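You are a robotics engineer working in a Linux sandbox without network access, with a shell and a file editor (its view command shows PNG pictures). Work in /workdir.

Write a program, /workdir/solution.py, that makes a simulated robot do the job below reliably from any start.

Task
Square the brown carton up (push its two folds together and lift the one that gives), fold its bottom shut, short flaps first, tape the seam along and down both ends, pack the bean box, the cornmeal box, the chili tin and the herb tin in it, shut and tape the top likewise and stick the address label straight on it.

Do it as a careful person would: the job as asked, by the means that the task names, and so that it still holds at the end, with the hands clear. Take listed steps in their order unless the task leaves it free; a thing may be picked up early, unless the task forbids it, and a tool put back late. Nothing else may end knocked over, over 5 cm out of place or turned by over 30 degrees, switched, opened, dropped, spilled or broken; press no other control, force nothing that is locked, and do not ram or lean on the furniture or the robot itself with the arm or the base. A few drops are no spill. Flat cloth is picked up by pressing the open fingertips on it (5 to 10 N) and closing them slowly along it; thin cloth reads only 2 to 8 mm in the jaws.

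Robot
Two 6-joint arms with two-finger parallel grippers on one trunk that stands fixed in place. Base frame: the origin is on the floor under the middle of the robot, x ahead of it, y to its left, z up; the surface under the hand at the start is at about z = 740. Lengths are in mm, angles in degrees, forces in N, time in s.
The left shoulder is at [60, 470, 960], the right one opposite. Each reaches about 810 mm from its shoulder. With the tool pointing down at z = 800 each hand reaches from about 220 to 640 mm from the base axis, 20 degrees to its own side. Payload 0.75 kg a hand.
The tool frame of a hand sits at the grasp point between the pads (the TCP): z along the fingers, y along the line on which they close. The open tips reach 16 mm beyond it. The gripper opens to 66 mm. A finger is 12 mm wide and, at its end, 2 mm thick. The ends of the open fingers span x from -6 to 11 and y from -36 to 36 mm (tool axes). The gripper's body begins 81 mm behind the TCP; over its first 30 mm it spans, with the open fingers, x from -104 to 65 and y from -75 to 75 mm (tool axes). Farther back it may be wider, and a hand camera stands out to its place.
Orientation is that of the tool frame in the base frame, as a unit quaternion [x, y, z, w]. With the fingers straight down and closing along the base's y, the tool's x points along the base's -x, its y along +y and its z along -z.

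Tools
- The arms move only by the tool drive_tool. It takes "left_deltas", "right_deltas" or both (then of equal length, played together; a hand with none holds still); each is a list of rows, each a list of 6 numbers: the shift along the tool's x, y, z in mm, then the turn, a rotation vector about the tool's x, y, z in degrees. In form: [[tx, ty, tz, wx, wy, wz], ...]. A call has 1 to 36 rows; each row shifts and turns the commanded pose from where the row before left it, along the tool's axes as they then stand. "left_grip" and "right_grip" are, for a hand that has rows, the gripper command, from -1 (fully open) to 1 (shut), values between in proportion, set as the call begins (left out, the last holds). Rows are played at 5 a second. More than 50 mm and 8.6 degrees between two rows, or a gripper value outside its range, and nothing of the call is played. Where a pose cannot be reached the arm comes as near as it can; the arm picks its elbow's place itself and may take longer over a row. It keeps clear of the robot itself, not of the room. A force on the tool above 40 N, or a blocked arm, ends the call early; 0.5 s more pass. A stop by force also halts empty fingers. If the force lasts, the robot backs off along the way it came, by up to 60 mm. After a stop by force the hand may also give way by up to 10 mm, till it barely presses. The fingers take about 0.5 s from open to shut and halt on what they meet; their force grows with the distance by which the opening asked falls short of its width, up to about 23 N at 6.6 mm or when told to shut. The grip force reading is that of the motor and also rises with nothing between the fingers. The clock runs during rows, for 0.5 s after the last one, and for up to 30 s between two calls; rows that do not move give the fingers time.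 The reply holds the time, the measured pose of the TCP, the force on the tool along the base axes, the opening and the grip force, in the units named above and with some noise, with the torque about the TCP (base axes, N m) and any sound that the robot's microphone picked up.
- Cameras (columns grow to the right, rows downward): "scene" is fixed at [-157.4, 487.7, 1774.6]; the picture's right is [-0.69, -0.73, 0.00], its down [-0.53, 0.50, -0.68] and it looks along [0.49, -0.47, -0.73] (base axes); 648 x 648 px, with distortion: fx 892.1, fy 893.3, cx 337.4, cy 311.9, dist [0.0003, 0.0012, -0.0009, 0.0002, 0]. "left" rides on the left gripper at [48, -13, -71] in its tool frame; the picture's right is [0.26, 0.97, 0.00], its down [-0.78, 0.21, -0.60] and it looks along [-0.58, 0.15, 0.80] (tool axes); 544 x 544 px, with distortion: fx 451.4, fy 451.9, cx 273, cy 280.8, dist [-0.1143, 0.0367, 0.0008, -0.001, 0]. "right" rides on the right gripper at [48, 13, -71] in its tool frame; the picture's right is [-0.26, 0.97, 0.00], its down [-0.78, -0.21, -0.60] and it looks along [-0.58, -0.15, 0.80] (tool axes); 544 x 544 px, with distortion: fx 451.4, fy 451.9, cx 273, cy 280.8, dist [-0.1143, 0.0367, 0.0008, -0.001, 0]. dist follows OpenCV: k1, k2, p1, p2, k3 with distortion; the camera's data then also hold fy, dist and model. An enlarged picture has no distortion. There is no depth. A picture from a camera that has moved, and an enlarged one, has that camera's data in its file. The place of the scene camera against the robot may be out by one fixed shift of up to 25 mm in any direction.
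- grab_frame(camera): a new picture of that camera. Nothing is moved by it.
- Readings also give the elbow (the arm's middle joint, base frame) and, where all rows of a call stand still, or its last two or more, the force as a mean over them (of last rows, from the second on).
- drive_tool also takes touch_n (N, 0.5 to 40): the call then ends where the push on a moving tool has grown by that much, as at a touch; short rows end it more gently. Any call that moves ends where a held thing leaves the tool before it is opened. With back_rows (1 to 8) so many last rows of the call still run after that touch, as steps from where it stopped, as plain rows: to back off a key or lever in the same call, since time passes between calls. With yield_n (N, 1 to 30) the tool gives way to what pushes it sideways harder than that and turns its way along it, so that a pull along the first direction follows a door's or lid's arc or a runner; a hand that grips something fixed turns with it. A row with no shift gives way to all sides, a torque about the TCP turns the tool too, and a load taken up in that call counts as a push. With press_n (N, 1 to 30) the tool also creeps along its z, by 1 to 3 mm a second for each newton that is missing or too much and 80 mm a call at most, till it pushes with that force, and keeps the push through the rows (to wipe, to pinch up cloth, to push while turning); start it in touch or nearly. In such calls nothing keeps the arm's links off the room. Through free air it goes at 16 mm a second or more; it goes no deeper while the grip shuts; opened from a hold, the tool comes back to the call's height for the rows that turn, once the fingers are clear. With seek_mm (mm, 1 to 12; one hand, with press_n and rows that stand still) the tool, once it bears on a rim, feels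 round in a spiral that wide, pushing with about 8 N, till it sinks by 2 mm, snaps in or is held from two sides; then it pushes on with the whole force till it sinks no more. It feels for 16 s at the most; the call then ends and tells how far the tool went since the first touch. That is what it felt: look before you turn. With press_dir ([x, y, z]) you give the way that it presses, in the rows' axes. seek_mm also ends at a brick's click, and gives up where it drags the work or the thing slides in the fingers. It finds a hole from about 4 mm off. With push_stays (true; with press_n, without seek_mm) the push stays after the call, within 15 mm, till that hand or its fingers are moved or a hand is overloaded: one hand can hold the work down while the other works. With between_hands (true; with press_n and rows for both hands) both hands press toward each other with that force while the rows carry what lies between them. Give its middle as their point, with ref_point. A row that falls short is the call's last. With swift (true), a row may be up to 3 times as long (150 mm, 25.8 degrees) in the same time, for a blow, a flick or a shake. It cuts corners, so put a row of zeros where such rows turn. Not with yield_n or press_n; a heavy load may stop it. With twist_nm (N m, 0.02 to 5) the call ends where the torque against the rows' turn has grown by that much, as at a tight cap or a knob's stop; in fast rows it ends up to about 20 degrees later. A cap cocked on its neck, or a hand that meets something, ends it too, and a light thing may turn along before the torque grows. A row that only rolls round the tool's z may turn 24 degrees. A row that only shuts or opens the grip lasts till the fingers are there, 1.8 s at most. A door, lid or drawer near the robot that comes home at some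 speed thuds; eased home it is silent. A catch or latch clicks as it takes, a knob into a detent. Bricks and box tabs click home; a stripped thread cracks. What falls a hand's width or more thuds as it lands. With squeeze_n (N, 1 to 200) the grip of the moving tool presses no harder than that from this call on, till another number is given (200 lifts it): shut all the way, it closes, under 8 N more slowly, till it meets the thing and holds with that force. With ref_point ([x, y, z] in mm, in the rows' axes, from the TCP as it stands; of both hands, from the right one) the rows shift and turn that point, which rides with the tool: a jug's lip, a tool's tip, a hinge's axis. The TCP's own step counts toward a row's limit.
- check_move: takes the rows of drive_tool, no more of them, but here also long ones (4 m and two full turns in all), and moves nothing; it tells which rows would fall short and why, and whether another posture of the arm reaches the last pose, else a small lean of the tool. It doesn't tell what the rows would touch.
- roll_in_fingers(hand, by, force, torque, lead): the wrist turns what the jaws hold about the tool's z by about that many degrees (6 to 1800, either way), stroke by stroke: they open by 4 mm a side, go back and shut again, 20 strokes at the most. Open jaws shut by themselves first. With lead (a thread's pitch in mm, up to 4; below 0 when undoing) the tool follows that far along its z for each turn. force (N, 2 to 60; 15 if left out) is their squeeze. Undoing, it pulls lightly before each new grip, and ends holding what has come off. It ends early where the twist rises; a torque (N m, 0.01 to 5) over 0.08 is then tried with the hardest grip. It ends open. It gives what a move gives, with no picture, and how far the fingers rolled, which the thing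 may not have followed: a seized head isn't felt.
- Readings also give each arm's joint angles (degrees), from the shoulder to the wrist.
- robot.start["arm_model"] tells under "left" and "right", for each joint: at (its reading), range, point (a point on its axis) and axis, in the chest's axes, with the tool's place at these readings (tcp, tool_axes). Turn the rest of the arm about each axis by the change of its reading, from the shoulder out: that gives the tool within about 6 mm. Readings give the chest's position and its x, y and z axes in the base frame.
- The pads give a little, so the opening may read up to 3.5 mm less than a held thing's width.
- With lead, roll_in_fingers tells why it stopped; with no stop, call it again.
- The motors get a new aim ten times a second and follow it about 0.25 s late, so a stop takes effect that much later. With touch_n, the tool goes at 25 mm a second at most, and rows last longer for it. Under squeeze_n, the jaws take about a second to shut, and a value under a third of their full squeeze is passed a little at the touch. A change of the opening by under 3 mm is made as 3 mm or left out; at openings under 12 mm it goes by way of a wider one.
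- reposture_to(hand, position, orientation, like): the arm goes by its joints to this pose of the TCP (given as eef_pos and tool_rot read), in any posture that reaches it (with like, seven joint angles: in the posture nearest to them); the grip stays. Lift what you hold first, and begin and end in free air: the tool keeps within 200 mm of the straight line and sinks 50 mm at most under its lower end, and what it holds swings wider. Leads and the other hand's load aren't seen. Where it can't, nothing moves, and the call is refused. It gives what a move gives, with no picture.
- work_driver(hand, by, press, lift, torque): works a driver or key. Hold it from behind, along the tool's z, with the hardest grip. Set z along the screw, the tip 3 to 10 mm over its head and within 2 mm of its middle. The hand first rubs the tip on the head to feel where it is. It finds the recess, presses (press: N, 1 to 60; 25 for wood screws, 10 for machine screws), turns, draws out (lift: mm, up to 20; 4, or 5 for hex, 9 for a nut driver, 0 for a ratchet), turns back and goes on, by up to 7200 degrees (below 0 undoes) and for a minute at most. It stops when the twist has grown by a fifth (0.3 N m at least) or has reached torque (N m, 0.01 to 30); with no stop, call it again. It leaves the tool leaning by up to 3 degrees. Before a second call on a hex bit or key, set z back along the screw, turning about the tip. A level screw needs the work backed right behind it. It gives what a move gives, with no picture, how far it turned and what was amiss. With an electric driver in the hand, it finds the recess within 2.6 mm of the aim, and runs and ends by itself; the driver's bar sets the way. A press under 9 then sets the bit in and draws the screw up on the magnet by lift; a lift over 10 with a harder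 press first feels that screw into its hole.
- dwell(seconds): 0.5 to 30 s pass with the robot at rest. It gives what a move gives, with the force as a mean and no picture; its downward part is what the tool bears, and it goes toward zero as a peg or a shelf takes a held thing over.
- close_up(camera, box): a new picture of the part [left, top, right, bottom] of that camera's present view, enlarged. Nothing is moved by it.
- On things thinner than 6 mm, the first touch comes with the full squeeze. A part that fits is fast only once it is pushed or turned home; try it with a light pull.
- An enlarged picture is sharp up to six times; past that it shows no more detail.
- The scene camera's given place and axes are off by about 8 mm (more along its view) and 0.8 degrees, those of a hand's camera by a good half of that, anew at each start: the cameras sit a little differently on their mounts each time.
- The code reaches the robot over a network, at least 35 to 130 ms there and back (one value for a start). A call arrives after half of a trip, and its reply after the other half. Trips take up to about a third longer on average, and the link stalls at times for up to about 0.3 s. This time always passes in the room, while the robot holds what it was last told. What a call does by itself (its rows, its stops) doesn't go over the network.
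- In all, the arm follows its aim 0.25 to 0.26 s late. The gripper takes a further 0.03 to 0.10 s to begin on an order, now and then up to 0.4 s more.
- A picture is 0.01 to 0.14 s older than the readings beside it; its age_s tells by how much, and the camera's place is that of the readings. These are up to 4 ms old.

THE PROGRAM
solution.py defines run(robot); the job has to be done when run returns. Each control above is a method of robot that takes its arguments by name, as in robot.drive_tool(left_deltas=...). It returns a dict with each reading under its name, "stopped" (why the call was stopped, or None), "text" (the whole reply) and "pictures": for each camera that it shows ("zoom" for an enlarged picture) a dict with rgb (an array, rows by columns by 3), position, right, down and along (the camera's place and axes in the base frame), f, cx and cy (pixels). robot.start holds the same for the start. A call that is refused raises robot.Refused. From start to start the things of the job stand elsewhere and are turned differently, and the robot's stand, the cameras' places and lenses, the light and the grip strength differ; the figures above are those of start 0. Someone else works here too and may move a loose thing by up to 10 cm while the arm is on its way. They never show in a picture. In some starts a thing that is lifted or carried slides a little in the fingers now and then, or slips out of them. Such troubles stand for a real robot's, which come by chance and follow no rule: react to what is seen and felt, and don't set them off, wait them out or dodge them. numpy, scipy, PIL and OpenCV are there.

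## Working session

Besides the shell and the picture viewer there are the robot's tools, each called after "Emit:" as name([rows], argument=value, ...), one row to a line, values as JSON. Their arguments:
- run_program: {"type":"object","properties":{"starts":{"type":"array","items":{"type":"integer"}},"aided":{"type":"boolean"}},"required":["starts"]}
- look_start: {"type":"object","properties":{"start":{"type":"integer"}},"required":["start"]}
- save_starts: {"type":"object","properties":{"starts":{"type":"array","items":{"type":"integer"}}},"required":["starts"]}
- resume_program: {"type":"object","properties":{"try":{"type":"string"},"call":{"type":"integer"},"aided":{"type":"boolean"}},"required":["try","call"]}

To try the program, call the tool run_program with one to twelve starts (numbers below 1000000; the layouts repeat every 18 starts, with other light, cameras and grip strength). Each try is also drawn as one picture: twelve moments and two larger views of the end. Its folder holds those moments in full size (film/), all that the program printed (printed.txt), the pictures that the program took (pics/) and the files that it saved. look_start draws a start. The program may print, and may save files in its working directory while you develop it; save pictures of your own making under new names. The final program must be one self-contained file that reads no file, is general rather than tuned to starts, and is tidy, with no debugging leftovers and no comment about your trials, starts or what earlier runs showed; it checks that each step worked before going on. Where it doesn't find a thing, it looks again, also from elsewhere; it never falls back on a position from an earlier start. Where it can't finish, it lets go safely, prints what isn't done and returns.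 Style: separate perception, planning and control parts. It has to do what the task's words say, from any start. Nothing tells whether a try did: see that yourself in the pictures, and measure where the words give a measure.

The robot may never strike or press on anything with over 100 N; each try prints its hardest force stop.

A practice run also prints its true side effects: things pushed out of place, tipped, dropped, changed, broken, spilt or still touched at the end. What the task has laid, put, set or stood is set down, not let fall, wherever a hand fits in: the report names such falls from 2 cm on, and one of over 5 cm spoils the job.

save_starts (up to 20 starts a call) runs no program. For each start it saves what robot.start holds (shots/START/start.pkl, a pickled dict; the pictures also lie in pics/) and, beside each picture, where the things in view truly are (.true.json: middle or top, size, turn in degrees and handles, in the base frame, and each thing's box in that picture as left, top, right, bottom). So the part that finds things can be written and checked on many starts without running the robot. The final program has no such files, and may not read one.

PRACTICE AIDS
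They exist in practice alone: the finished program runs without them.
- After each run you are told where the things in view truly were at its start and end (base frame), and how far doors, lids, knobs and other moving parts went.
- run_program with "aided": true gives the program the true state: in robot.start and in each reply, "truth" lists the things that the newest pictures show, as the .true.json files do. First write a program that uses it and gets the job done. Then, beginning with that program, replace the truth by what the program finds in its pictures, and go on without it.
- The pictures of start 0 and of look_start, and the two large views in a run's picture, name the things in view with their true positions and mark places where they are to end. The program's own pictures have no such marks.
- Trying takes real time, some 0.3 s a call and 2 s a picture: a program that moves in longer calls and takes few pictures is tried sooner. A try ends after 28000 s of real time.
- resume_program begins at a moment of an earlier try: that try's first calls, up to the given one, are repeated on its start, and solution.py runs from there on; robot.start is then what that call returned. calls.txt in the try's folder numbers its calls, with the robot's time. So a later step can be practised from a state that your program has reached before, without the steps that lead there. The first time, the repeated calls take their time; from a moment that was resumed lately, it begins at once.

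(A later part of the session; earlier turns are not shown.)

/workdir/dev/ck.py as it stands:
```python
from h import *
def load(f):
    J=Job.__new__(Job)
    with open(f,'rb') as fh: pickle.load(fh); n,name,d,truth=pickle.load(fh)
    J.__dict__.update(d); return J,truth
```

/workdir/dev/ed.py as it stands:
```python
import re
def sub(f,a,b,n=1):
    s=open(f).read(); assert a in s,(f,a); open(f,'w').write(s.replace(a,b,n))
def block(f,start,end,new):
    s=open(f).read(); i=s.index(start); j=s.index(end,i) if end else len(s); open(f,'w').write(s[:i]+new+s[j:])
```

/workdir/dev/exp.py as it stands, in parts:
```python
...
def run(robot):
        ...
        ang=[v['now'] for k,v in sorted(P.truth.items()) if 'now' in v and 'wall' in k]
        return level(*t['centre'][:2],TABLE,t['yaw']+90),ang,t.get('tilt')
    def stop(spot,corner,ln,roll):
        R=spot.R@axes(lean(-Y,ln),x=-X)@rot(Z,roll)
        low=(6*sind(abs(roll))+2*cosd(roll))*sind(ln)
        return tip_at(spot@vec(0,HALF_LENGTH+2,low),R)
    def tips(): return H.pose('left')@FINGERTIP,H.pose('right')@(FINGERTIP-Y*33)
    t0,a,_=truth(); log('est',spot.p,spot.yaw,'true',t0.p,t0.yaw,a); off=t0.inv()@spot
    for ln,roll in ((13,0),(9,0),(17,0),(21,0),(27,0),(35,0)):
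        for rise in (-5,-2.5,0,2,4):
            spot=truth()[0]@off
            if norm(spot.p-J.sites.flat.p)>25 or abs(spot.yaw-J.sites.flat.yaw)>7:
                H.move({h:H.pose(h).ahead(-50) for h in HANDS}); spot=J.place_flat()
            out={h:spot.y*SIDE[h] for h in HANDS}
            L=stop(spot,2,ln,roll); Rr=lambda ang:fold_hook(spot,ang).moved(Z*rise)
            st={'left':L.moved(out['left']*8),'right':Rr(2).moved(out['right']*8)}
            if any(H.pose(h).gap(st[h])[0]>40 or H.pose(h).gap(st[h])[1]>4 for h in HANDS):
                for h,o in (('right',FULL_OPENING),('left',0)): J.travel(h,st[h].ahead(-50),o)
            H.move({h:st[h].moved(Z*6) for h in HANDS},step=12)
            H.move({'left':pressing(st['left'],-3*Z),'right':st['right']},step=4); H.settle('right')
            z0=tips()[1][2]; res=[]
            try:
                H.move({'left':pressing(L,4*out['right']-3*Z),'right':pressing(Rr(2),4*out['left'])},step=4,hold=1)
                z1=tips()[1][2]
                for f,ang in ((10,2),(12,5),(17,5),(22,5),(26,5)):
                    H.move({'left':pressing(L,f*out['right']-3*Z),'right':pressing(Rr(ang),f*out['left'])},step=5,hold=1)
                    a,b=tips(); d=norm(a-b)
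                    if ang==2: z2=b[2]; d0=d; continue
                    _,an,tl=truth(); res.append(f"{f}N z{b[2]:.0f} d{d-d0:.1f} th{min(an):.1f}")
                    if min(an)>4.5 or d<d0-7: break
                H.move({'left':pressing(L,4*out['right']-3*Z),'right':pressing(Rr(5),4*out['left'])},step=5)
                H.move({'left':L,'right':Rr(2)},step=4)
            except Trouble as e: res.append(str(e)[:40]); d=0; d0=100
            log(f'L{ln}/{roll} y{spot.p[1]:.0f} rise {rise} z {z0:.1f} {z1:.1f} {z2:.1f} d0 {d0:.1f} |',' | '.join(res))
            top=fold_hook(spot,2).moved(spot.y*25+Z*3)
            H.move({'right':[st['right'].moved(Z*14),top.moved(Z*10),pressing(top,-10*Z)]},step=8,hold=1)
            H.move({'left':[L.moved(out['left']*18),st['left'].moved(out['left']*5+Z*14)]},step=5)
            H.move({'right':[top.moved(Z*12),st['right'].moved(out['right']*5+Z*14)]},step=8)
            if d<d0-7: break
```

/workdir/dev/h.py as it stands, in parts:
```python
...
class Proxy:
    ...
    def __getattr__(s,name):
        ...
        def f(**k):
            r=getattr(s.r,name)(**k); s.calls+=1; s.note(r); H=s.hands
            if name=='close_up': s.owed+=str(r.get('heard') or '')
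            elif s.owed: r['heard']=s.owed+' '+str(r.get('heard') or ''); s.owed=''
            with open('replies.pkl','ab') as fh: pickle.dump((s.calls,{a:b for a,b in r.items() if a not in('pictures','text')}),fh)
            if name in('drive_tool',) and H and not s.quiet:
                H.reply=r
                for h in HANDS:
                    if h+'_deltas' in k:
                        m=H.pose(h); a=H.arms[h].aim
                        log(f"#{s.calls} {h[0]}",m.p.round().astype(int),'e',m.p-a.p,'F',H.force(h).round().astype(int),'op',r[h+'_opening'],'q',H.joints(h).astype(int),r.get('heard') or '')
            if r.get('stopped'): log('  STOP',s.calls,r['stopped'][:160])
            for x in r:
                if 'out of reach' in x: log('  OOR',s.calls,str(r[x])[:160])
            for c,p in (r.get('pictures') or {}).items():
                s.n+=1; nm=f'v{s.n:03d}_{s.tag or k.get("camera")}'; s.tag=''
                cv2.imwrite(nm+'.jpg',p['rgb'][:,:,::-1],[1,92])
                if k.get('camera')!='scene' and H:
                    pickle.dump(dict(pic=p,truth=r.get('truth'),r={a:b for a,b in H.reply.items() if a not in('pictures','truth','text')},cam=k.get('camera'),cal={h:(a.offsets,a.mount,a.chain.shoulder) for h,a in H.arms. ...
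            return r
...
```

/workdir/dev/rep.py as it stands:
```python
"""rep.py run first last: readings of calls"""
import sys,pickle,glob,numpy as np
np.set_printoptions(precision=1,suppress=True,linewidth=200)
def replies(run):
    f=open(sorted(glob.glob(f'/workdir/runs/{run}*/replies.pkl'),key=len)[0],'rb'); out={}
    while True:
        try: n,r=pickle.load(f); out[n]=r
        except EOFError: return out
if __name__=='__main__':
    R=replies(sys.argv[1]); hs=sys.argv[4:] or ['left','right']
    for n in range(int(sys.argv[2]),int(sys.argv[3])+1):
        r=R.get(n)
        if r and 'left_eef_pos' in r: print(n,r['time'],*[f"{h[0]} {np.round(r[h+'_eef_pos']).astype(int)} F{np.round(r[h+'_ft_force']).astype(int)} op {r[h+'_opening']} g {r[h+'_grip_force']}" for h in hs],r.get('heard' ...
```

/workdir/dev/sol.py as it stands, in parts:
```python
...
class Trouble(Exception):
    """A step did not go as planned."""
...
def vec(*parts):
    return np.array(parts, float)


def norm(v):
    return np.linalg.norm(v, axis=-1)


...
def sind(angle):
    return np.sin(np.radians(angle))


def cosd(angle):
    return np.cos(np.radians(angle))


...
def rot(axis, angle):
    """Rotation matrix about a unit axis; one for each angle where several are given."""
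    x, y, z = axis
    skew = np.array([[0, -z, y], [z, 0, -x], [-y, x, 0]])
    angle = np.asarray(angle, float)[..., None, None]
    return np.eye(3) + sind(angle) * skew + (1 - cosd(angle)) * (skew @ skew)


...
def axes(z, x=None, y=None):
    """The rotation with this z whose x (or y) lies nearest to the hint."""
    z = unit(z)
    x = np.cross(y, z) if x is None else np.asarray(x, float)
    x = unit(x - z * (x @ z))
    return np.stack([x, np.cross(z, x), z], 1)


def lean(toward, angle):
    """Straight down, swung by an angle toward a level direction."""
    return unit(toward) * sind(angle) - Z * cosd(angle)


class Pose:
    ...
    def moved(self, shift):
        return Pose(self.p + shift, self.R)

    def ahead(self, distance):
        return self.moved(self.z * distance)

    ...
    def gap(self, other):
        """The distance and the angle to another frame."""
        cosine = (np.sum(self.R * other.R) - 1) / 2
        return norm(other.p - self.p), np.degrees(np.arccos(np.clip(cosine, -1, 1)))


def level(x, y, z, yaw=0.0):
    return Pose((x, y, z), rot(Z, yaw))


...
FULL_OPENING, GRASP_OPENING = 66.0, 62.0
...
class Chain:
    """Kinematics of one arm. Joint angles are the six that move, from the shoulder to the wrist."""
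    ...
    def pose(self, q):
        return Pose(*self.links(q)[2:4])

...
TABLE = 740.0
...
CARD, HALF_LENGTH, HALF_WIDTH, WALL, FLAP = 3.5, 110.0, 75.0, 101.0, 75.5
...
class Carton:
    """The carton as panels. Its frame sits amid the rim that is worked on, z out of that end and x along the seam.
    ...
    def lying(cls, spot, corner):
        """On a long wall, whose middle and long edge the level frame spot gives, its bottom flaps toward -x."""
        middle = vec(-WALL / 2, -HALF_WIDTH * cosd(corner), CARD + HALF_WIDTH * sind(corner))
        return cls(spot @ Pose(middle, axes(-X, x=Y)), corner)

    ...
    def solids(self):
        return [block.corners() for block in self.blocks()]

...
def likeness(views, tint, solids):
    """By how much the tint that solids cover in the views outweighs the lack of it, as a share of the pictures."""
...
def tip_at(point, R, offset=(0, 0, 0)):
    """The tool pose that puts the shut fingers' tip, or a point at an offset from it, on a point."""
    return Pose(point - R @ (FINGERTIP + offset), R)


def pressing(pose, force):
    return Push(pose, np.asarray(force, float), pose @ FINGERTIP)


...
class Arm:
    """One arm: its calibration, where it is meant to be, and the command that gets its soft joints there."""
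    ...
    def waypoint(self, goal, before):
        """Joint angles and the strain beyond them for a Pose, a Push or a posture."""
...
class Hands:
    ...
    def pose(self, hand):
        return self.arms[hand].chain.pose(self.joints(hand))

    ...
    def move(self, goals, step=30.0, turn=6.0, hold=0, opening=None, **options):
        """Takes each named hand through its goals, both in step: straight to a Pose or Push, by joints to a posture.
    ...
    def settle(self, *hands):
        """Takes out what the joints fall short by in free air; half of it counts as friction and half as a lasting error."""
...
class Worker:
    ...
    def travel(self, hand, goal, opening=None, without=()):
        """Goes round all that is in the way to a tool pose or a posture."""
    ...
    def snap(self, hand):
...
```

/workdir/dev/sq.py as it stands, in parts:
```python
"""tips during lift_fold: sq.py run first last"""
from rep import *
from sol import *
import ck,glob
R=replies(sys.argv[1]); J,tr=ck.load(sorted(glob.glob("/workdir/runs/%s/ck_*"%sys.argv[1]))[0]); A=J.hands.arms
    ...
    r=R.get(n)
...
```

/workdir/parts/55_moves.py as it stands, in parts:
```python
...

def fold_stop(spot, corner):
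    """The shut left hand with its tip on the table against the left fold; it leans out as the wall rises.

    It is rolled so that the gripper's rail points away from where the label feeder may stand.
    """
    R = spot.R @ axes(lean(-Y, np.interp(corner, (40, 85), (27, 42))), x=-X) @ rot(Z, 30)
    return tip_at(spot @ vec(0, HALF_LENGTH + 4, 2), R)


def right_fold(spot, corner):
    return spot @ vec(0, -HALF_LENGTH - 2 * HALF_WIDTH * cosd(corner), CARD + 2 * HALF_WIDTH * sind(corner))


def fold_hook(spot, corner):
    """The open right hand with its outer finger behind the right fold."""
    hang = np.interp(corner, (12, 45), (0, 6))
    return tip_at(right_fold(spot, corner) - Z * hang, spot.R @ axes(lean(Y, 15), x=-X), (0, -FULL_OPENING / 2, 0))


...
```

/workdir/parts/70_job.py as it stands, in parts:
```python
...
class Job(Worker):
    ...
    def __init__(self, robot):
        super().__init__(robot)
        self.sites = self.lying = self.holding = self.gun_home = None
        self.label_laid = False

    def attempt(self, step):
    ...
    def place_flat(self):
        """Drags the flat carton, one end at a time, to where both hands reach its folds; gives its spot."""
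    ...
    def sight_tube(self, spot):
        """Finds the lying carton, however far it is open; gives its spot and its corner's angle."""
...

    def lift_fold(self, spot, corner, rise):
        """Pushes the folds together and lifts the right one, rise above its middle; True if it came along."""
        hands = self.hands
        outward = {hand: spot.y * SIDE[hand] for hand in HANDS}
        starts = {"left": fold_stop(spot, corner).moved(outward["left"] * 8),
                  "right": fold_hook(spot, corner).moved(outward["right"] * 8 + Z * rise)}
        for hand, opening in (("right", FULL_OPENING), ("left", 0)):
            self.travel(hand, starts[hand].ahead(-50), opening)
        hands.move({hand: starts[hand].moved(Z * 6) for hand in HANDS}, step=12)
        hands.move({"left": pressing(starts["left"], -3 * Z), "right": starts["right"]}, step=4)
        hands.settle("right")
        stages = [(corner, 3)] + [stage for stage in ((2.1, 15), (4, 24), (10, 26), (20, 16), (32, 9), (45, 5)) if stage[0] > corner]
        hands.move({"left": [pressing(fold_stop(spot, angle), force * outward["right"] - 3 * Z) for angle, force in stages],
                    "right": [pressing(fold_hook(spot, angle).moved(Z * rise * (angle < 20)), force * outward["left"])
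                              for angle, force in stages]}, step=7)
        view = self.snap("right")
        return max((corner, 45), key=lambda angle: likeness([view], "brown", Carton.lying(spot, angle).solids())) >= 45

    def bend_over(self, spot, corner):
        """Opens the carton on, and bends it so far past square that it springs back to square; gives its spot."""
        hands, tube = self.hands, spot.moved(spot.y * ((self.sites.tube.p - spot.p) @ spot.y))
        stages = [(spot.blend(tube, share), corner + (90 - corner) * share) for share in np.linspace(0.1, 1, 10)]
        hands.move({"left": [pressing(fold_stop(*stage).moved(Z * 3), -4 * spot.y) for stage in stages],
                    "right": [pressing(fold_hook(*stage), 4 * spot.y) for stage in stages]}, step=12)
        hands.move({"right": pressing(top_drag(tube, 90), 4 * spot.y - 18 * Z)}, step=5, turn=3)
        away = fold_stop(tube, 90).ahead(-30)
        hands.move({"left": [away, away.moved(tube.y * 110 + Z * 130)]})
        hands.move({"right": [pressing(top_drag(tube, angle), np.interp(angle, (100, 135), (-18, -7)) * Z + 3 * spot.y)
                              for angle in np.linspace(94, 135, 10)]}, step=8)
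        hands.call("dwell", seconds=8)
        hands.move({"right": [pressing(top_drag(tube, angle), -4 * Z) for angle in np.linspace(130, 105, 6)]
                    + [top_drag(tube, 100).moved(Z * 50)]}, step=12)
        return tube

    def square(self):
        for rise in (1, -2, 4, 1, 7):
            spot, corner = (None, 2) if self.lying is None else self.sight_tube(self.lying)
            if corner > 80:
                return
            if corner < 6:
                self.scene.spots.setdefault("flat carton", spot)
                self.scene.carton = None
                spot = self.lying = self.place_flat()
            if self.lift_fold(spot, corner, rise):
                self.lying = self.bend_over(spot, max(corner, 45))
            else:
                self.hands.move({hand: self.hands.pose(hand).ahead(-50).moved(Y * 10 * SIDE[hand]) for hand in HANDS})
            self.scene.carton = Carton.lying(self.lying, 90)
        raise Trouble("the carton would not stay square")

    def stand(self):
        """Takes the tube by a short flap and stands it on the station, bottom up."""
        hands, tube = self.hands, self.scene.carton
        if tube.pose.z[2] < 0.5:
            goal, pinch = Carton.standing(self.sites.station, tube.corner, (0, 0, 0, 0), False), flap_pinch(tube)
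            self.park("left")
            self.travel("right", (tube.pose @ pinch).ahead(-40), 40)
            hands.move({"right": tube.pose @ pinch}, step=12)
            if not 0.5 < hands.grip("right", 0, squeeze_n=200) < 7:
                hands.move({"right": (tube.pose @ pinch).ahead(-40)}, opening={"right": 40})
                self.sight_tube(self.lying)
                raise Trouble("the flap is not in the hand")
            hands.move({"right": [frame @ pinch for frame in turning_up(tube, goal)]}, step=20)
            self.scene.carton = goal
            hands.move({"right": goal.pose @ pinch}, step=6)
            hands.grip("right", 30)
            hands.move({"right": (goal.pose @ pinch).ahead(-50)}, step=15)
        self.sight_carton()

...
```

```bash
cd /workdir; d=$(ls -dt runs/*_start* | head -1); grep -v "^   f" $d/log.txt | cut -c1-190 | tail -45
```

```text
resumed (np.float64(0.0), '/workdir/runs/104_start28/ck_0103_02square.pkl')
est [ 368.4 -157.3  740. ] 0.23774227219581717 true [ 372. -157.  740.] 0.0 [178.0, 2.0, 2.0]
L13/0 y-157 rise -5 z 742.9 742.3 742.3 d0 370.8 | 12N z750 d-0.4 th2.0 | 17N z751 d-0.5 th2.0 | 22N z751 d-0.6 th2.0 | 26N z751 d-1.0 th2.0
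L13/0 y-158 rise -2.5 z 746.4 745.9 745.8 d0 370.7 | 12N z752 d0.6 th2.0 | 17N z754 d0.2 th2.0 | 22N z755 d0.3 th2.0 | 26N z755 d0.3 th2.0
L13/0 y-158 rise 0 z 748.4 749.3 749.3 d0 371.0 | 12N z755 d0.3 th2.0 | 17N z757 d-0.1 th2.0 | 22N z757 d-0.8 th2.0 | 26N z758 d-0.6 th2.0
L13/0 y-159 rise 2 z 749.7 749.6 749.9 d0 371.0 | 12N z756 d0.0 th2.0 | 17N z757 d-0.2 th2.0 | 22N z758 d-0.6 th2.0 | 26N z758 d-0.7 th2.0
L13/0 y-160 rise 4 z 752.3 752.2 752.7 d0 337.4 | 12N z760 d-5.9 th2.0 | 17N z760 d-24.5 th2.0
L9/0 y-157 rise -5 z 743.4 742.7 742.9 d0 371.2 | 12N z749 d-0.1 th2.0 | 17N z750 d0.0 th2.0 | 22N z751 d-0.3 th2.0 | 26N z751 d-0.3 th2.0
L9/0 y-158 rise -2.5 z 746.0 745.4 745.9 d0 371.8 | 12N z753 d0.3 th2.0 | 17N z753 d-0.4 th2.0 | 22N z753 d-0.4 th2.0 | 26N z753 d0.1 th2.0
L9/0 y-160 rise 0 z 748.5 747.9 748.0 d0 371.4 | 12N z755 d-0.3 th2.0 | 17N z755 d-0.7 th2.0 | 22N z756 d-0.4 th2.0 | 26N z756 d-0.4 th2.0
L9/0 y-162 rise 2 z 750.3 750.2 750.5 d0 371.3 | 12N z755 d0.7 th2.0 | 17N z757 d0.5 th2.0 | 22N z758 d-0.6 th2.0 | 26N z758 d-0.2 th2.0
L9/0 y-164 rise 4 z 752.3 752.9 753.6 d0 332.9 | 12N z761 d-6.4 th2.0 | 17N z762 d-23.2 th2.0
L17/0 y-156 rise -5 z 742.8 742.1 742.3 d0 370.0 | 12N z750 d0.4 th2.0 | 17N z750 d0.3 th2.0 | 22N z751 d-0.0 th2.0 | 26N z751 d-1.0 th2.0
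L17/0 y-158 rise -2.5 z 746.0 745.9 745.9 d0 370.7 | 12N z753 d-0.3 th2.0 | 17N z754 d-0.3 th2.0 | 22N z755 d-0.8 th2.0 | 26N z755 d-0.9 th2.0
L17/0 y-161 rise 0 z 748.3 747.6 747.1 d0 370.4 | 12N z755 d0.1 th2.0 | 17N z755 d-0.3 th2.0 | 22N z756 d-0.7 th2.0 | 26N z757 d-0.8 th2.0
L17/0 y-165 rise 2 z 750.3 749.7 749.6 d0 370.8 | 12N z757 d0.2 th2.0 | 17N z757 d-0.2 th2.0 | 22N z758 d-0.8 th2.0 | 26N z759 d-1.1 th2.0
L17/0 y-167 rise 4 z 752.8 752.7 752.8 d0 333.7 | 12N z760 d-4.6 th2.0 | 17N z762 d-23.1 th2.0
L21/0 y-156 rise -5 z 743.8 744.1 744.6 d0 370.2 | 12N z751 d0.2 th2.0 | 17N z752 d-0.1 th2.0 | 22N z753 d-0.3 th2.0 | 26N z753 d-0.7 th2.0
L21/0 y-158 rise -2.5 z 746.1 746.4 745.9 d0 371.0 | 12N z753 d-0.0 th2.0 | 17N z754 d-1.2 th2.0 | 22N z754 d-1.2 th2.0 | 26N z754 d-1.6 th2.0
L21/0 y-160 rise 0 z 748.9 749.3 749.6 d0 371.2 | 12N z756 d-0.2 th2.0 | 17N z757 d-1.1 th2.0 | 22N z758 d-1.5 th2.0 | 26N z758 d-2.0 th2.0
L21/0 y-163 rise 2 z 750.4 750.4 750.4 d0 371.0 | 12N z758 d0.2 th2.0 | 17N z759 d-0.8 th2.0 | 22N z760 d-1.4 th2.0 | 26N z760 d-1.1 th2.0
L21/0 y-165 rise 4 z 752.9 752.5 752.4 d0 335.8 | 12N z760 d-7.1 th2.0
L27/0 y-158 rise -5 z 742.9 741.9 742.1 d0 369.4 | 12N z749 d-0.3 th2.0 | 17N z751 d0.3 th2.0 | 22N z751 d-0.3 th2.0 | 26N z751 d-1.1 th2.0
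L27/0 y-148 rise -2.5 z 745.3 745.4 745.6 d0 369.8 | 12N z753 d0.3 th2.0 | 17N z753 d-0.6 th2.0 | 22N z753 d-0.3 th2.0 | 26N z753 d-0.4 th2.0
Traceback (most recent call last):
  File "solution.py", line 6, in run
    try: exp.run(robot)
         ~~~~~~~^^^^^^^
  File "/workdir/dev/exp.py", line 20, in run
    H.move({h:H.pose(h).ahead(-50) for h in HANDS}); spot=J.place_flat()
                                                          ~~~~~~~~~~~~^^
  File "/workdir/dev/sol.py", line 1722, in place_flat
    spot = self.sight_flat()
  File "/workdir/dev/sol.py", line 1712, in sight_flat
    spot = find([view], FLAT, last, 130, 45) or self.seek("flat carton")
                                                ~~~~~~~~~^^^^^^^^^^^^^^^
  File "/workdir/dev/sol.py", line 1685, in seek
    return super().seek(name)
           ~~~~~~~~~~~~^^^^^^
  File "/workdir/dev/sol.py", line 1530, in seek
    raise Trouble(f"the {name} is not to be seen")
sol.Trouble: the flat carton is not to be seen
```

```bash
cd /workdir; ./py dev/sq.py 104_start28 104 300 | cut -c1-130 | awk '{t=$2; if (p!="" && t-p>4 && t-p<9) {print prev; print $0}; p=t; prev=$0}'; ./py - <<'EOF'
s=open('dev/exp.py').read()
s=s.replace("((13,0),(9,0),(17,0),(21,0),(27,0),(35,0))","((20,1),(35,1),(48,1),(35,0),(45,0),(27,0),(55,0))")
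s=s.replace("(-5,-2.5,0,2,4)","(1,-1,-3,-5)")
s=s.replace("""        R=spot.R@axes(lean(-Y,ln),x=-X)@rot(Z,roll)
        low=(6*sind(abs(roll))+2*cosd(roll))*sind(ln)
""","""        R=spot.R@axes(lean(-Y,ln),x=-X); low=2*sind(ln)
        if roll: return tip_at(spot@vec(0,HALF_LENGTH,low),R,(0,33,0))
""")
s=s.replace("for h,o in (('right',FULL_OPENING),('left',0))","for h,o in (('right',FULL_OPENING),('left',66*roll))")
s=s.replace("pressing(top,-10*Z)","pressing(top,-20*Z)").replace("[L.moved(out['left']*18),","[pressing(L.moved(out['left']*12),12*out['left']),L.moved(out['left']*15+Z*3),")
s=s.replace("if d<d0-7: break\n","if d<d0-7: break\n",1)
s=s.replace("            if d<d0-7: break\n","            if min(an)<4.5 and rise<0: break\n")
s=s.replace("((10,2),(12,5),(17,5),(22,5),(26,5))","((8,2),(10,5),(14,5),(18,5),(22,5),(26,5),(26,10))")
open('dev/exp.py','w').write(s)
EOF
grep -n "break" dev/exp.py; ls runs/106_start28/ck_* 2>/dev/null; rm runs/105_start28/ck_x
```

```text
115 228.9 l [367 -35 741] F[-3  6  6] r [ 371 -424  751] F[ 0  0 -3] 
116 235.4 l [354 -54 742] F[ 2 -4  2] r [ 368 -364  845] F[-1  0 -2] 
136 271.3 l [361 -43 742] F[-4  7  6] r [ 380 -431  747] F[1 0 2] 
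137 277.3 l [361 -49 741] F[1 7 7] r [ 385 -407  843] F[ -1 -20   2] 
150 301.1 l [354 -31 742] F[-4  8  8] r [ 381 -420  752] F[1 1 1] 
151 307.1 l [340 -50 742] F[ 2 -5  0] r [ 374 -360  842] F[-1  1 -3] 
171 342.3 l [372 -34 742] F[-3  5  7] r [ 380 -422  749] F[0 0 2] 
172 348.6 l [372 -39 742] F[-1  8  6] r [ 386 -397  844] F[ -1 -17   2] 
210 412.5 l [382 -35 742] F[-2  3  4] r [ 379 -423  756] F[0 0 2] 
211 418.9 l [365 -54 741] F[ 2 -6  1] r [ 377 -364  843] F[ 0 -1 -3] 
247 481.3 l [376 -35 742] F[-4  7  6] r [ 377 -424  750] F[0 0 2] 
248 487.6 l [379 -39 742] F[0 8 7] r [ 384 -398  843] F[  0 -19   2] 
286 551.5 l [382 -35 744] F[0 0 1] r [ 378 -423  748] F[1 0 1] 
287 558.0 l [378 -43 742] F[2 3 3] r [ 381 -377  845] F[-1 -8  2] 
37:                    if min(an)>4.5 or d<d0-7: break
46:            if min(an)<4.5 and rise<0: break
```

Emit:
resume_program(try="104_start28", call=103, aided=true)

```text
start 28: the program ran to its end; ended at 754 s after 356 calls; force stops 0; side effects: none; picture: runs/107_start28/film.png
truly, at the start (base frame, mm): brown carton middle [372.0, -157.0, 742.0], turned -90.0 degrees; bean box middle [279.0, 132.0, 760.0], turned -108.0 degrees; brown carton inside top [327.0, -157.0, 818.0], turned -90.0 degrees; cornmeal box middle [417.0, 28.0, 760.0], turned 0.0 degrees; chili tin middle [519.0, -1.0, 760.0], turned 60.0 degrees; herb tin middle [386.0, 141.0, 760.0], turned -108.0 degrees; address label middle [502.0, 143.0, 815.0], turned -90.0 degrees; brown carton left bottom flap middle [287.0, -122.0, 748.0], turned to 0.0 degrees (shut 90.0, open 0.0); brown carton left wall middle [372.0, -122.0, 748.0], turned to 2.0 degrees (shut 90.0, open 0.0); brown carton front bottom flap middle [283.0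, -157.0, 742.0], turned to 0.0 degrees (shut 90.0, open 0.0); label feeder middle [528.0, 143.0, 777.0], turned -90.0 degrees; brown carton left top flap middle [457.0, -122.0, 748.0], turned to 0.0 degrees (shut 90.0, open 0.0); brown carton back bottom flap middle [283.0, -307.0, 751.0], turned to 0.0 degrees (shut 90.0, open 0.0); brown carton back wall middle [372.0, -307.0, 751.0], turned to 178.0 degrees (shut 90.0, open 0.0); brown carton front top flap middle [461.0, -157.0, 742.0], turned to 0.0 degrees (shut 90.0, open 0.0); brown carton right bottom flap middle [287.0, -342.0, 744.0], turned to -0.0 degrees (shut 90.0, open 0.0)
truly, at the end (base frame, mm): brown carton middle [391.0, 455.0, 770.0], turned -73.0 degrees; bean box middle [279.0, 132.0, 760.0], turned -108.0 degrees; herb tin middle [386.0, 141.0, 760.0], turned -108.0 degrees; address label middle [502.0, 143.0, 815.0], turned -90.0 degrees; brown carton left wall middle [381.0, 489.0, 774.0], turned to 2.0 degrees (shut 90.0, open 0.0); brown carton left top flap middle [462.0, 513.0, 772.0], turned to 0.6 degrees (shut 90.0, open 0.0); brown carton left bottom flap middle [299.0, 465.0, 775.0], turned to 0.6 degrees (shut 90.0, open 0.0); brown carton front top flap middle [476.0, 480.0, 768.0], turned to -0.5 degrees (shut 90.0, open 0.0); brown carton front bottom flap middle [306.0, 429.0, 771.0], turned to -0.2 degrees (shut 90.0, open 0.0); wooden tray middle [347.0, 392.0, 752.0], turned -90.0 degrees; brown carton back wall middle [434.0, 312.0, 787.0], turned to 178.0 degrees (shut 90.0, open 0.0); brown carton back top flap middle [519.0, 337.0, 786.0], turned to -0.4 degrees (shut 90.0, open 0.0); brown carton back bottom flap middle [349.0, 287.0, 790.0], turned to -1.1 degrees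 (shut 90.0, open 0.0); brown carton right bottom flap middle [362.0, 254.0, 785.0], turned to 1.2 degrees (shut 90.0, open 0.0); red tape gun middle [391.0, -545.0, 769.0], turned 5.0 degrees; leaflet middle [731.0, -222.0, 873.0], turned -90.0 degrees
truly, parts that move: brown carton left bottom flap turns from 90 (shut) to 0 (open) degrees: 0 at the start, 0 to 0.6 on the way, 0.6 at the end; brown carton left wall turns from 90 (shut) to 0 (open) degrees: 2 at the start, 2 to 10.9 on the way, 2 at the end; brown carton front bottom flap turns from 90 (shut) to 0 (open) degrees: 0 at the start, -0.2 to 0.3 on the way, -0.2 at the end; brown carton left top flap turns from 90 (shut) to 0 (open) degrees: 0 at the start, -0.6 to 0.6 on the way, 0.6 at the end; brown carton back bottom flap turns from 90 (shut) to 0 (open) degrees: 0 at the start, -1.1 to 0.1 on the way, -1.1 at the end; brown carton back wall turns from 90 (shut) to 0 (open) degrees: 178 at the start, 169.1 to 178 on the way, 178 at the end; brown carton front top flap turns from 90 (shut) to 0 (open) degrees: 0 at the start, -0.5 to 0.4 on the way, -0.5 at the end; brown carton right bottom flap turns from 90 (shut) to 0 (open) degrees: -0 at the start, -0 to 1.2 on the way, 1.2 at the end
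```

```bash
cd /workdir; d=$(ls -dt runs/*_start* | head -1); grep -v "^   f" $d/log.txt | cut -c1-210 | tail -45
```

```text
resumed (np.float64(0.0), '/workdir/runs/104_start28/ck_0103_02square.pkl')
est [ 367.9 -155.9  740. ] 0.17394322575994464 true [ 372. -157.  740.] 0.0 [178.0, 2.0, 2.0]
L20/1 y-156 rise 1 z 748.9 747.7 748.0 d0 338.0 | 10N z755 d-0.6 th2.0 | 14N z756 d-1.3 th2.0 | 18N z757 d-0.9 th2.0 | 22N z757 d-1.4 th2.0 | 26N z758 d-1.7 th2.0 | 26N z771 d-2.6 th2.0
L20/1 y-156 rise -1 z 747.7 747.4 747.8 d0 338.1 | 10N z754 d-0.2 th2.0 | 14N z754 d-0.8 th2.0 | 18N z755 d-1.1 th2.0 | 22N z755 d-1.5 th2.0 | 26N z755 d-2.1 th2.0 | 26N z767 d-2.4 th2.0
L35/1 y-156 rise 1 z 749.6 749.7 749.7 d0 342.3 | 10N z757 d-1.0 th2.0 | 14N z758 d-1.6 th2.0 | 18N z759 d-1.4 th2.0 | 22N z759 d-1.5 th2.0 | 26N z759 d-1.5 th2.0 | 26N z772 d-3.2 th2.0
L35/1 y-157 rise -1 z 747.4 748.6 748.6 d0 341.9 | 10N z754 d-0.5 th2.0 | 14N z756 d-0.7 th2.0 | 18N z757 d-1.0 th2.0 | 22N z757 d-1.5 th2.0 | 26N z758 d-1.5 th2.0 | 26N z771 d-3.3 th2.0
L48/1 y-157 rise 1 z 749.9 749.8 749.8 d0 347.3 | 10N z757 d-0.7 th2.0 | 14N z757 d-1.6 th2.0 | 18N z758 d-1.4 th2.0 | 22N z758 d-1.7 th2.0 | 26N z759 d-2.1 th2.0 | 26N z772 d-3.7 th2.0
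  STOP 245 stopped in row 4 (left hand): the arm was blocked (hand on something outside); the commanded pose is now the measured one
L48/1 y-157 rise -1 z 747.8 747.8 747.8 d0 100.0 | 10N z755 d-0.4 th2.0 | 14N z756 d-0.8 th2.0 | 18N z756 d-0.7 th2.0 | 22N z757 d-1.2 th2.0 | stopped in row 4 (left hand): the arm wa
  STOP 267 stopped in row 4 (left hand): the arm was blocked; the commanded pose is now the measured one
L35/0 y-156 rise 1 z 749.2 749.8 749.9 d0 100.0 | 10N z756 d-0.7 th2.0 | 14N z757 d-0.8 th2.0 | 18N z758 d-2.0 th2.0 | 22N z758 d-1.3 th2.0 | stopped in row 4 (left hand): the arm wa
L35/0 y-145 rise -1 z 748.3 748.9 749.5 d0 341.4 | 10N z758 d-9.0 th2.0
L45/0 y-149 rise 1 z 749.3 749.1 749.0 d0 369.7 | 10N z755 d0.4 th2.0 | 14N z756 d0.1 th2.0 | 18N z757 d-0.5 th2.0 | 22N z758 d-0.4 th2.0 | 26N z758 d-0.7 th2.0 | 26N z772 d-2.5 th2.0
L45/0 y-150 rise -1 z 747.9 749.0 749.0 d0 370.0 | 10N z755 d-0.1 th2.0 | 14N z757 d-0.3 th2.0 | 18N z757 d-0.4 th2.0 | 22N z757 d-0.3 th2.0 | 26N z757 d-1.9 th2.0 | 26N z770 d-2.7 th2.0
L27/0 y-151 rise 1 z 749.8 749.9 749.8 d0 370.5 | 10N z756 d-0.2 th2.0 | 14N z757 d-0.1 th2.0 | 18N z758 d-0.6 th2.0 | 22N z758 d-1.0 th2.0 | 26N z758 d-1.5 th2.0 | 26N z772 d-2.3 th2.0
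L27/0 y-139 rise -1 z 747.8 748.0 748.0 d0 369.7 | 10N z755 d-0.4 th2.0 | 14N z755 d-0.7 th2.0 | 18N z756 d-1.2 th2.0 | 22N z756 d-1.2 th2.0 | 26N z756 d-0.8 th2.0 | 26N z768 d-1.7 th2.0
Traceback (most recent call last):
  File "solution.py", line 6, in run
    try: exp.run(robot)
         ~~~~~~~^^^^^^^
  File "/workdir/dev/exp.py", line 20, in run
    H.move({h:H.pose(h).ahead(-50) for h in HANDS}); spot=J.place_flat()
                                                          ~~~~~~~~~~~~^^
  File "/workdir/dev/sol.py", line 1722, in place_flat
    spot = self.sight_flat()
  File "/workdir/dev/sol.py", line 1712, in sight_flat
    spot = find([view], FLAT, last, 130, 45) or self.seek("flat carton")
                                                ~~~~~~~~~^^^^^^^^^^^^^^^
  File "/workdir/dev/sol.py", line 1685, in seek
    return super().seek(name)
           ~~~~~~~~~~~~^^^^^^
  File "/workdir/dev/sol.py", line 1530, in seek
    raise Trouble(f"the {name} is not to be seen")
sol.Trouble: the flat carton is not to be seen
```

```bash
cd /workdir; cat > /tmp/re.py <<'EOF'
from rep import *
import re
for run in ('105_start28','106_start28','107_start28'):
    R=replies(run); calls=open(f'/workdir/runs/{run}/calls.txt').read().splitlines()
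    ths=[]
    for n in sorted(R):
        t={x['name']:x for x in R[n].get('truth') or []}
        if 'brown carton left wall' in t and any(l.split()[0].rstrip(':.')==str(n) and 'close_up' in l for l in calls if l.strip()): ths.append(t['brown carton left wall']['now'])
    k=1
    for l in open(f'/workdir/runs/{run}/log.txt'):
        if l.startswith('L'):
            c=l.count('th2'); print(l[:l.index('d0')],re.findall(r'(\d+)N',l)[:1],ths[k+1:k+1+c]); k+=1+c
EOF
cp /tmp/re.py dev/t_re.py; ./py dev/t_re.py; sed -n '120,122p' runs/107_start28/calls.txt
```

```text
L27/0 rise -6 z 742.2 743.5 743.5  ['12'] [2.0, 2.0, 2.0, 2.0]
L27/0 rise -4 z 743.8 744.2 744.9  ['12'] [2.0, 2.0, 2.0, 2.0]
L13/0 y-157 rise -5 z 742.9 742.3 742.3  ['12'] [2.0, 2.0, 2.0, 2.0]
L13/0 y-158 rise -2.5 z 746.4 745.9 745.8  ['12'] [2.0, 2.1, 2.1, 2.1]
L13/0 y-158 rise 0 z 748.4 749.3 749.3  ['12'] [2.0, 4.9, 5.0, 5.1]
L13/0 y-159 rise 2 z 749.7 749.6 749.9  ['12'] [2.0, 2.1, 4.9, 5.1]
L13/0 y-160 rise 4 z 752.3 752.2 752.7  ['12'] [2.0, 2.0]
L9/0 y-157 rise -5 z 743.4 742.7 742.9  ['12'] [2.0, 2.0, 2.0, 2.0]
L9/0 y-158 rise -2.5 z 746.0 745.4 745.9  ['12'] [2.0, 2.0, 2.1, 2.1]
L9/0 y-160 rise 0 z 748.5 747.9 748.0  ['12'] [2.0, 5.0, 5.1, 5.2]
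L9/0 y-162 rise 2 z 750.3 750.2 750.5  ['12'] [2.0, 2.1, 2.1, 2.1]
L9/0 y-164 rise 4 z 752.3 752.9 753.6  ['12'] [2.0, 2.0]
L17/0 y-156 rise -5 z 742.8 742.1 742.3  ['12'] [2.0, 2.0, 2.0, 2.0]
L17/0 y-158 rise -2.5 z 746.0 745.9 745.9  ['12'] [2.0, 2.0, 2.0, 5.4]
L17/0 y-161 rise 0 z 748.3 747.6 747.1  ['12'] [2.0, 4.8, 5.3, 5.5]
L17/0 y-165 rise 2 z 750.3 749.7 749.6  ['12'] [2.0, 5.0, 5.3, 5.5]
L17/0 y-167 rise 4 z 752.8 752.7 752.8  ['12'] [2.0, 2.0]
L21/0 y-156 rise -5 z 743.8 744.1 744.6  ['12'] [2.0, 2.0, 2.0, 2.0]
L21/0 y-158 rise -2.5 z 746.1 746.4 745.9  ['12'] [2.0, 2.0, 2.0, 5.1]
L21/0 y-160 rise 0 z 748.9 749.3 749.6  ['12'] [2.0, 4.9, 5.3, 5.4]
L21/0 y-163 rise 2 z 750.4 750.4 750.4  ['12'] [2.0, 2.0, 5.4, 5.6]
L21/0 y-165 rise 4 z 752.9 752.5 752.4  ['12'] [2.0]
L27/0 y-158 rise -5 z 742.9 741.9 742.1  ['12'] [2.0, 2.0, 2.0, 2.0]
L27/0 y-148 rise -2.5 z 745.3 745.4 745.6  ['12'] [2.0, 2.0, 3.0, 5.1]
L20/1 y-156 rise 1 z 748.9 747.7 748.0  ['10'] [2.0, 5.1, 5.4, 5.5, 5.7, 10.9]
L20/1 y-156 rise -1 z 747.7 747.4 747.8  ['10'] [2.0, 4.5, 4.6, 4.8, 4.9, 9.5]
L35/1 y-156 rise 1 z 749.6 749.7 749.7  ['10'] [2.0, 5.1, 5.3, 5.4, 5.5, 10.4]
L35/1 y-157 rise -1 z 747.4 748.6 748.6  ['10'] [2.0, 4.8, 5.2, 5.3, 5.6, 10.6]
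L48/1 y-157 rise 1 z 749.9 749.8 749.8  ['10'] [2.0, 4.8, 5.1, 5.2, 5.4, 10.7]
L48/1 y-157 rise -1 z 747.8 747.8 747.8  ['10'] [4.6, 4.9, 5.2, 5.4]
L35/0 y-156 rise 1 z 749.2 749.8 749.9  ['10'] [2.0, 4.6, 4.9, 5.0]
L35/0 y-145 rise -1 z 748.3 748.9 749.5  ['10'] [2.0]
L45/0 y-149 rise 1 z 749.3 749.1 749.0  ['10'] [2.0, 4.7, 4.9, 5.4, 5.5, 10.8]
L45/0 y-150 rise -1 z 747.9 749.0 749.0  ['10'] [2.0, 5.0, 5.0, 5.1, 5.2, 10.2]
L27/0 y-151 rise 1 z 749.8 749.9 749.8  ['10'] [2.0, 2.0, 4.8, 4.9, 5.0, 10.3]
L27/0 y-139 rise -1 z 747.8 748.0 748.0  ['10'] [2.2, 4.8, 4.8, 4.9, 5.1, 9.6]
120 234.0 s drive_tool
121 234.2 s close_up
122 235.6 s drive_tool
```

```bash
cd /workdir; cat > dev/t_blk.py <<'EOF'
from h import *
A=Arm('left')
def show(name,x,y,yaw,ln,roll,f,op=0):
    spot=level(x,y,TABLE,yaw); R=spot.R@axes(lean(-Y,ln),x=-X)@rot(Z,roll)
    T=tip_at(spot@vec(0,112,1),R,(0,33*op,0)); w=A.waypoint(pressing(T,-f*spot.y-3*Z),np.ones(6))
    c=A.chain.pose(w[:6]+w[6:]); print(name,'strain',w[6:],'gap',np.round(T.gap(c),1),'d',c.p-T.p,'q',w[:6].round())
show('B L35 26',368,-156,0,35,0,26); show('B L48/1 26',368,-157,0,48,0,26,1); show('ok L48/1',368,-157,0,48,0,26,1)
show('ok L45',368,-149,0,45,0,26); show('ok L27',368,-158,0,27,0,26);show('ok L17',368,-167,0,17,0,26)
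show('ok s0',419,-157,0,27,0,26); show('B s12',400,-175,-8,27,0,24); show('B s30',400,-170,-8,27,30,24); show('ok s18',421,-153,0,27,30,26)
show('new',400,-175,-8,19,0,20);show('new',420,-157,0,19,0,23)
EOF
./py dev/t_blk.py; grep -h "fit" runs/104_start30/log.txt | sed -n '8,14p'
```

```text
B L35 26 strain [ 6.2 -0.8 -1.9  1.8 -0.5  0. ] gap [69.   5.7] d [-47.8 -45.1  21. ] q [51. 50. 80. 46. 30. 15.]
B L48/1 26 strain [ 6.2 -0.6 -1.7  1.3  0.3  0. ] gap [69.5  6.1] d [-52.6 -41.6  18.6] q [ 50.  49.  83.  77.  29. -14.]
ok L48/1 strain [ 6.2 -0.6 -1.7  1.3  0.3  0. ] gap [69.5  6.1] d [-52.6 -41.6  18.6] q [ 50.  49.  83.  77.  29. -14.]
ok L45 strain [ 6.2 -0.7 -1.8  1.4  0.5  0. ] gap [67.8  6.1] d [-48.2 -43.5  19.7] q [ 49.  49.  88.  78.  28. -18.]
ok L27 strain [ 6.2 -0.8 -1.9  2.  -1.2  0.1] gap [71.7  6.1] d [-48.8 -47.5  22.3] q [53. 51. 73. 27. 37. 35.]
ok L17 strain [ 6.2 -0.8 -1.8  2.2 -1.8  0.1] gap [76.1  6.8] d [-53.3 -49.5  22.3] q [56. 57. 58. 12. 52. 50.]
ok s0 strain [ 7.2 -0.7 -1.6  2.4 -1.2  0.1] gap [85.5  6.8] d [-60.7 -56.5  20.6] q [49. 57. 60. 25. 45. 34.]
B s12 strain [ 7.9 -0.5 -1.1  2.6 -1.   0.1] gap [94.7  7.3] d [-74.3 -56.6  15.5] q [50. 63. 48. 25. 53. 29.]
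B s30 strain [ 7.9 -0.5 -1.1  2.6 -0.9  0. ] gap [94.   7.3] d [-73.4 -56.6  15.5] q [49. 62. 50. 26. 52. -2.]
ok s18 strain [ 7.2 -0.7 -1.6  2.4 -1.2  0. ] gap [85.7  6.8] d [-60.7 -56.9  20.6] q [49. 57. 60. 25. 44.  3.]
new strain [ 6.6 -0.3 -0.8  2.3 -1.1  0. ] gap [80.9  6.5] d [-63.8 -48.5  11.2] q [52. 68. 35. 15. 64. 38.]
new strain [ 6.4 -0.6 -1.3  2.3 -1.4  0.1] gap [78.1  6.5] d [-56.  -51.7  17.1] q [51. 62. 49. 14. 56. 44.]
   fit [ 391.7 -170.4   -5.7    0.8] +- [0.4 0.6 0.2 0.5] 0.64
   fit [ 390.9 -170.9   -5.8] +- [0.3 0.5 0.2] 0.8
   fit [ 404.  -170.6   -8.3    3.2] +- [0.7 1.6 0.4 1.4] 0.25
   fit [ 360.7 -172.9    2.9    0.6] +- [0.4 0.5 0.2 0.4] 0.66
   fit [ 359.2 -173.1    3. ] +- [0.4 0.5 0.2] 0.79
   fit [ 395.2 -168.3  -11.1] +- [0.4 0.5 0.2] 0.67
   fit [ 384.  -169.9   -4.3] +- [0.4 0.6 0.2] 0.7
```

```bash
cd /workdir; ./py - <<'EOF'
from ed import *
block('parts/55_moves.py','def fold_stop','def right_fold','''def fold_stop(spot, corner):
    """The shut left hand with its tip on the table against the left fold; it leans out as the wall rises.

    At first the fingers' backs are nearly upright, since a tip that leads them wedges itself into the fold.
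    """
    R = spot.R @ axes(lean(-Y, np.interp(corner, (20, 85), (19, 42))), x=-X)
    return tip_at(spot @ vec(0, HALF_LENGTH + 2, 1), R)


def squeeze_limit(spot, torque):
    """The push between the folds at which one of the arms' waists bears a torque, in N m."""
    levers = [abs(np.cross(spot.p - Chain(hand).shoulder, spot.y)[2]) for hand in HANDS]
    return min(26.0, 1000 * torque / max(levers))


''')
block('parts/70_job.py','    def lift_fold','    def bend_over','''    def lift_fold(self, spot, corner):
        """Pushes the folds together and lifts the right one.

        That takes a hook at just the fold's height: lower, the carton comes up flat; higher, the hook slips over it.
        """
        hands, rise = self.hands, self.hook_rise
        outward = {hand: spot.y * SIDE[hand] for hand in HANDS}
        starts = {"left": fold_stop(spot, corner).moved(outward["left"] * 8),
                  "right": fold_hook(spot, corner).moved(outward["right"] * 8 + Z * rise)}

        def squeeze(stages):
            hands.move({"left": [pressing(fold_stop(spot, angle), force * outward["right"] - 3 * Z) for angle, force in stages],
                        "right": [pressing(fold_hook(spot, angle).moved(Z * rise * (angle < 20)), force * outward["left"])
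                                  for angle, force in stages]}, step=7)

        for hand, opening in (("right", FULL_OPENING), ("left", 0)):
            self.travel(hand, starts[hand].ahead(-50), opening)
        hands.move({hand: starts[hand].moved(Z * 6) for hand in HANDS}, step=12)
        hands.move({"left": pressing(starts["left"], -3 * Z), "right": starts["right"]}, step=4)
        hands.settle("right")
        most = squeeze_limit(spot, self.squeeze_torque)
        stages = (2.1, 12), (4, 0.9 * most), (10, most), (20, 16), (32, 9), (45, 5)
        squeeze([(corner, 3)] + [stage for stage in stages if stage[0] > corner])
        view = self.snap("right")
        if max((corner, 45), key=lambda angle: likeness([view], "brown", Carton.lying(spot, angle).solids())) < 45:
            span = norm(hands.pose("left") @ FINGERTIP - hands.pose("right") @ (FINGERTIP - Y * FULL_OPENING / 2))
            if span > 2 * (HALF_LENGTH + HALF_WIDTH) - 10:
                self.hook_rise, self.squeeze_torque = rise + 2, 8.8
                squeeze([(20, 3), (corner, 0)])
            else:
                self.hook_rise = rise - 2.5
            hands.move({hand: self.hands.pose(hand).moved(outward[hand] * 10).ahead(-50) for hand in HANDS})
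            raise Trouble("the fold did not give")

''')
block('parts/70_job.py','    def square','    def stand(','''    def square(self):
        spot, corner = (None, 2) if self.lying is None else self.sight_tube(self.lying)
        if corner < 6:
            self.scene.spots.setdefault("flat carton", spot)
            self.scene.carton = None
            spot = self.lying = self.place_flat()
        if corner < 80:
            self.lift_fold(spot, corner)
            self.lying = self.bend_over(spot, max(corner, 45))
            self.scene.carton = Carton.lying(self.lying, 90)
            if self.sight_tube(self.lying)[1] < 80:
                raise Trouble("the carton would not stay square")

''')
sub('parts/70_job.py',"        self.label_laid = False\n","        self.hook_rise, self.squeeze_torque, self.label_laid = -0.7, 7.6, False\n")
EOF
./build; ls /tmp/scene*.pkl | tr '\n' ' '; ./py dev/t_sites.py 0 1 2 3 4 5 6 7 8 9 10 11 12 13 2>&1 | grep -v "^    " | cut -c1-150
```

```text
/tmp/scene11.pkl /tmp/scene12.pkl /tmp/scene13.pkl /tmp/scene5.pkl /tmp/scene7.pkl /tmp/scene9.pkl Traceback (most recent call last):
  File "/workdir/dev/t_sites.py", line 22, in <module>
FileNotFoundError: [Errno 2] No such file or directory: '/tmp/scene0.pkl'
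```

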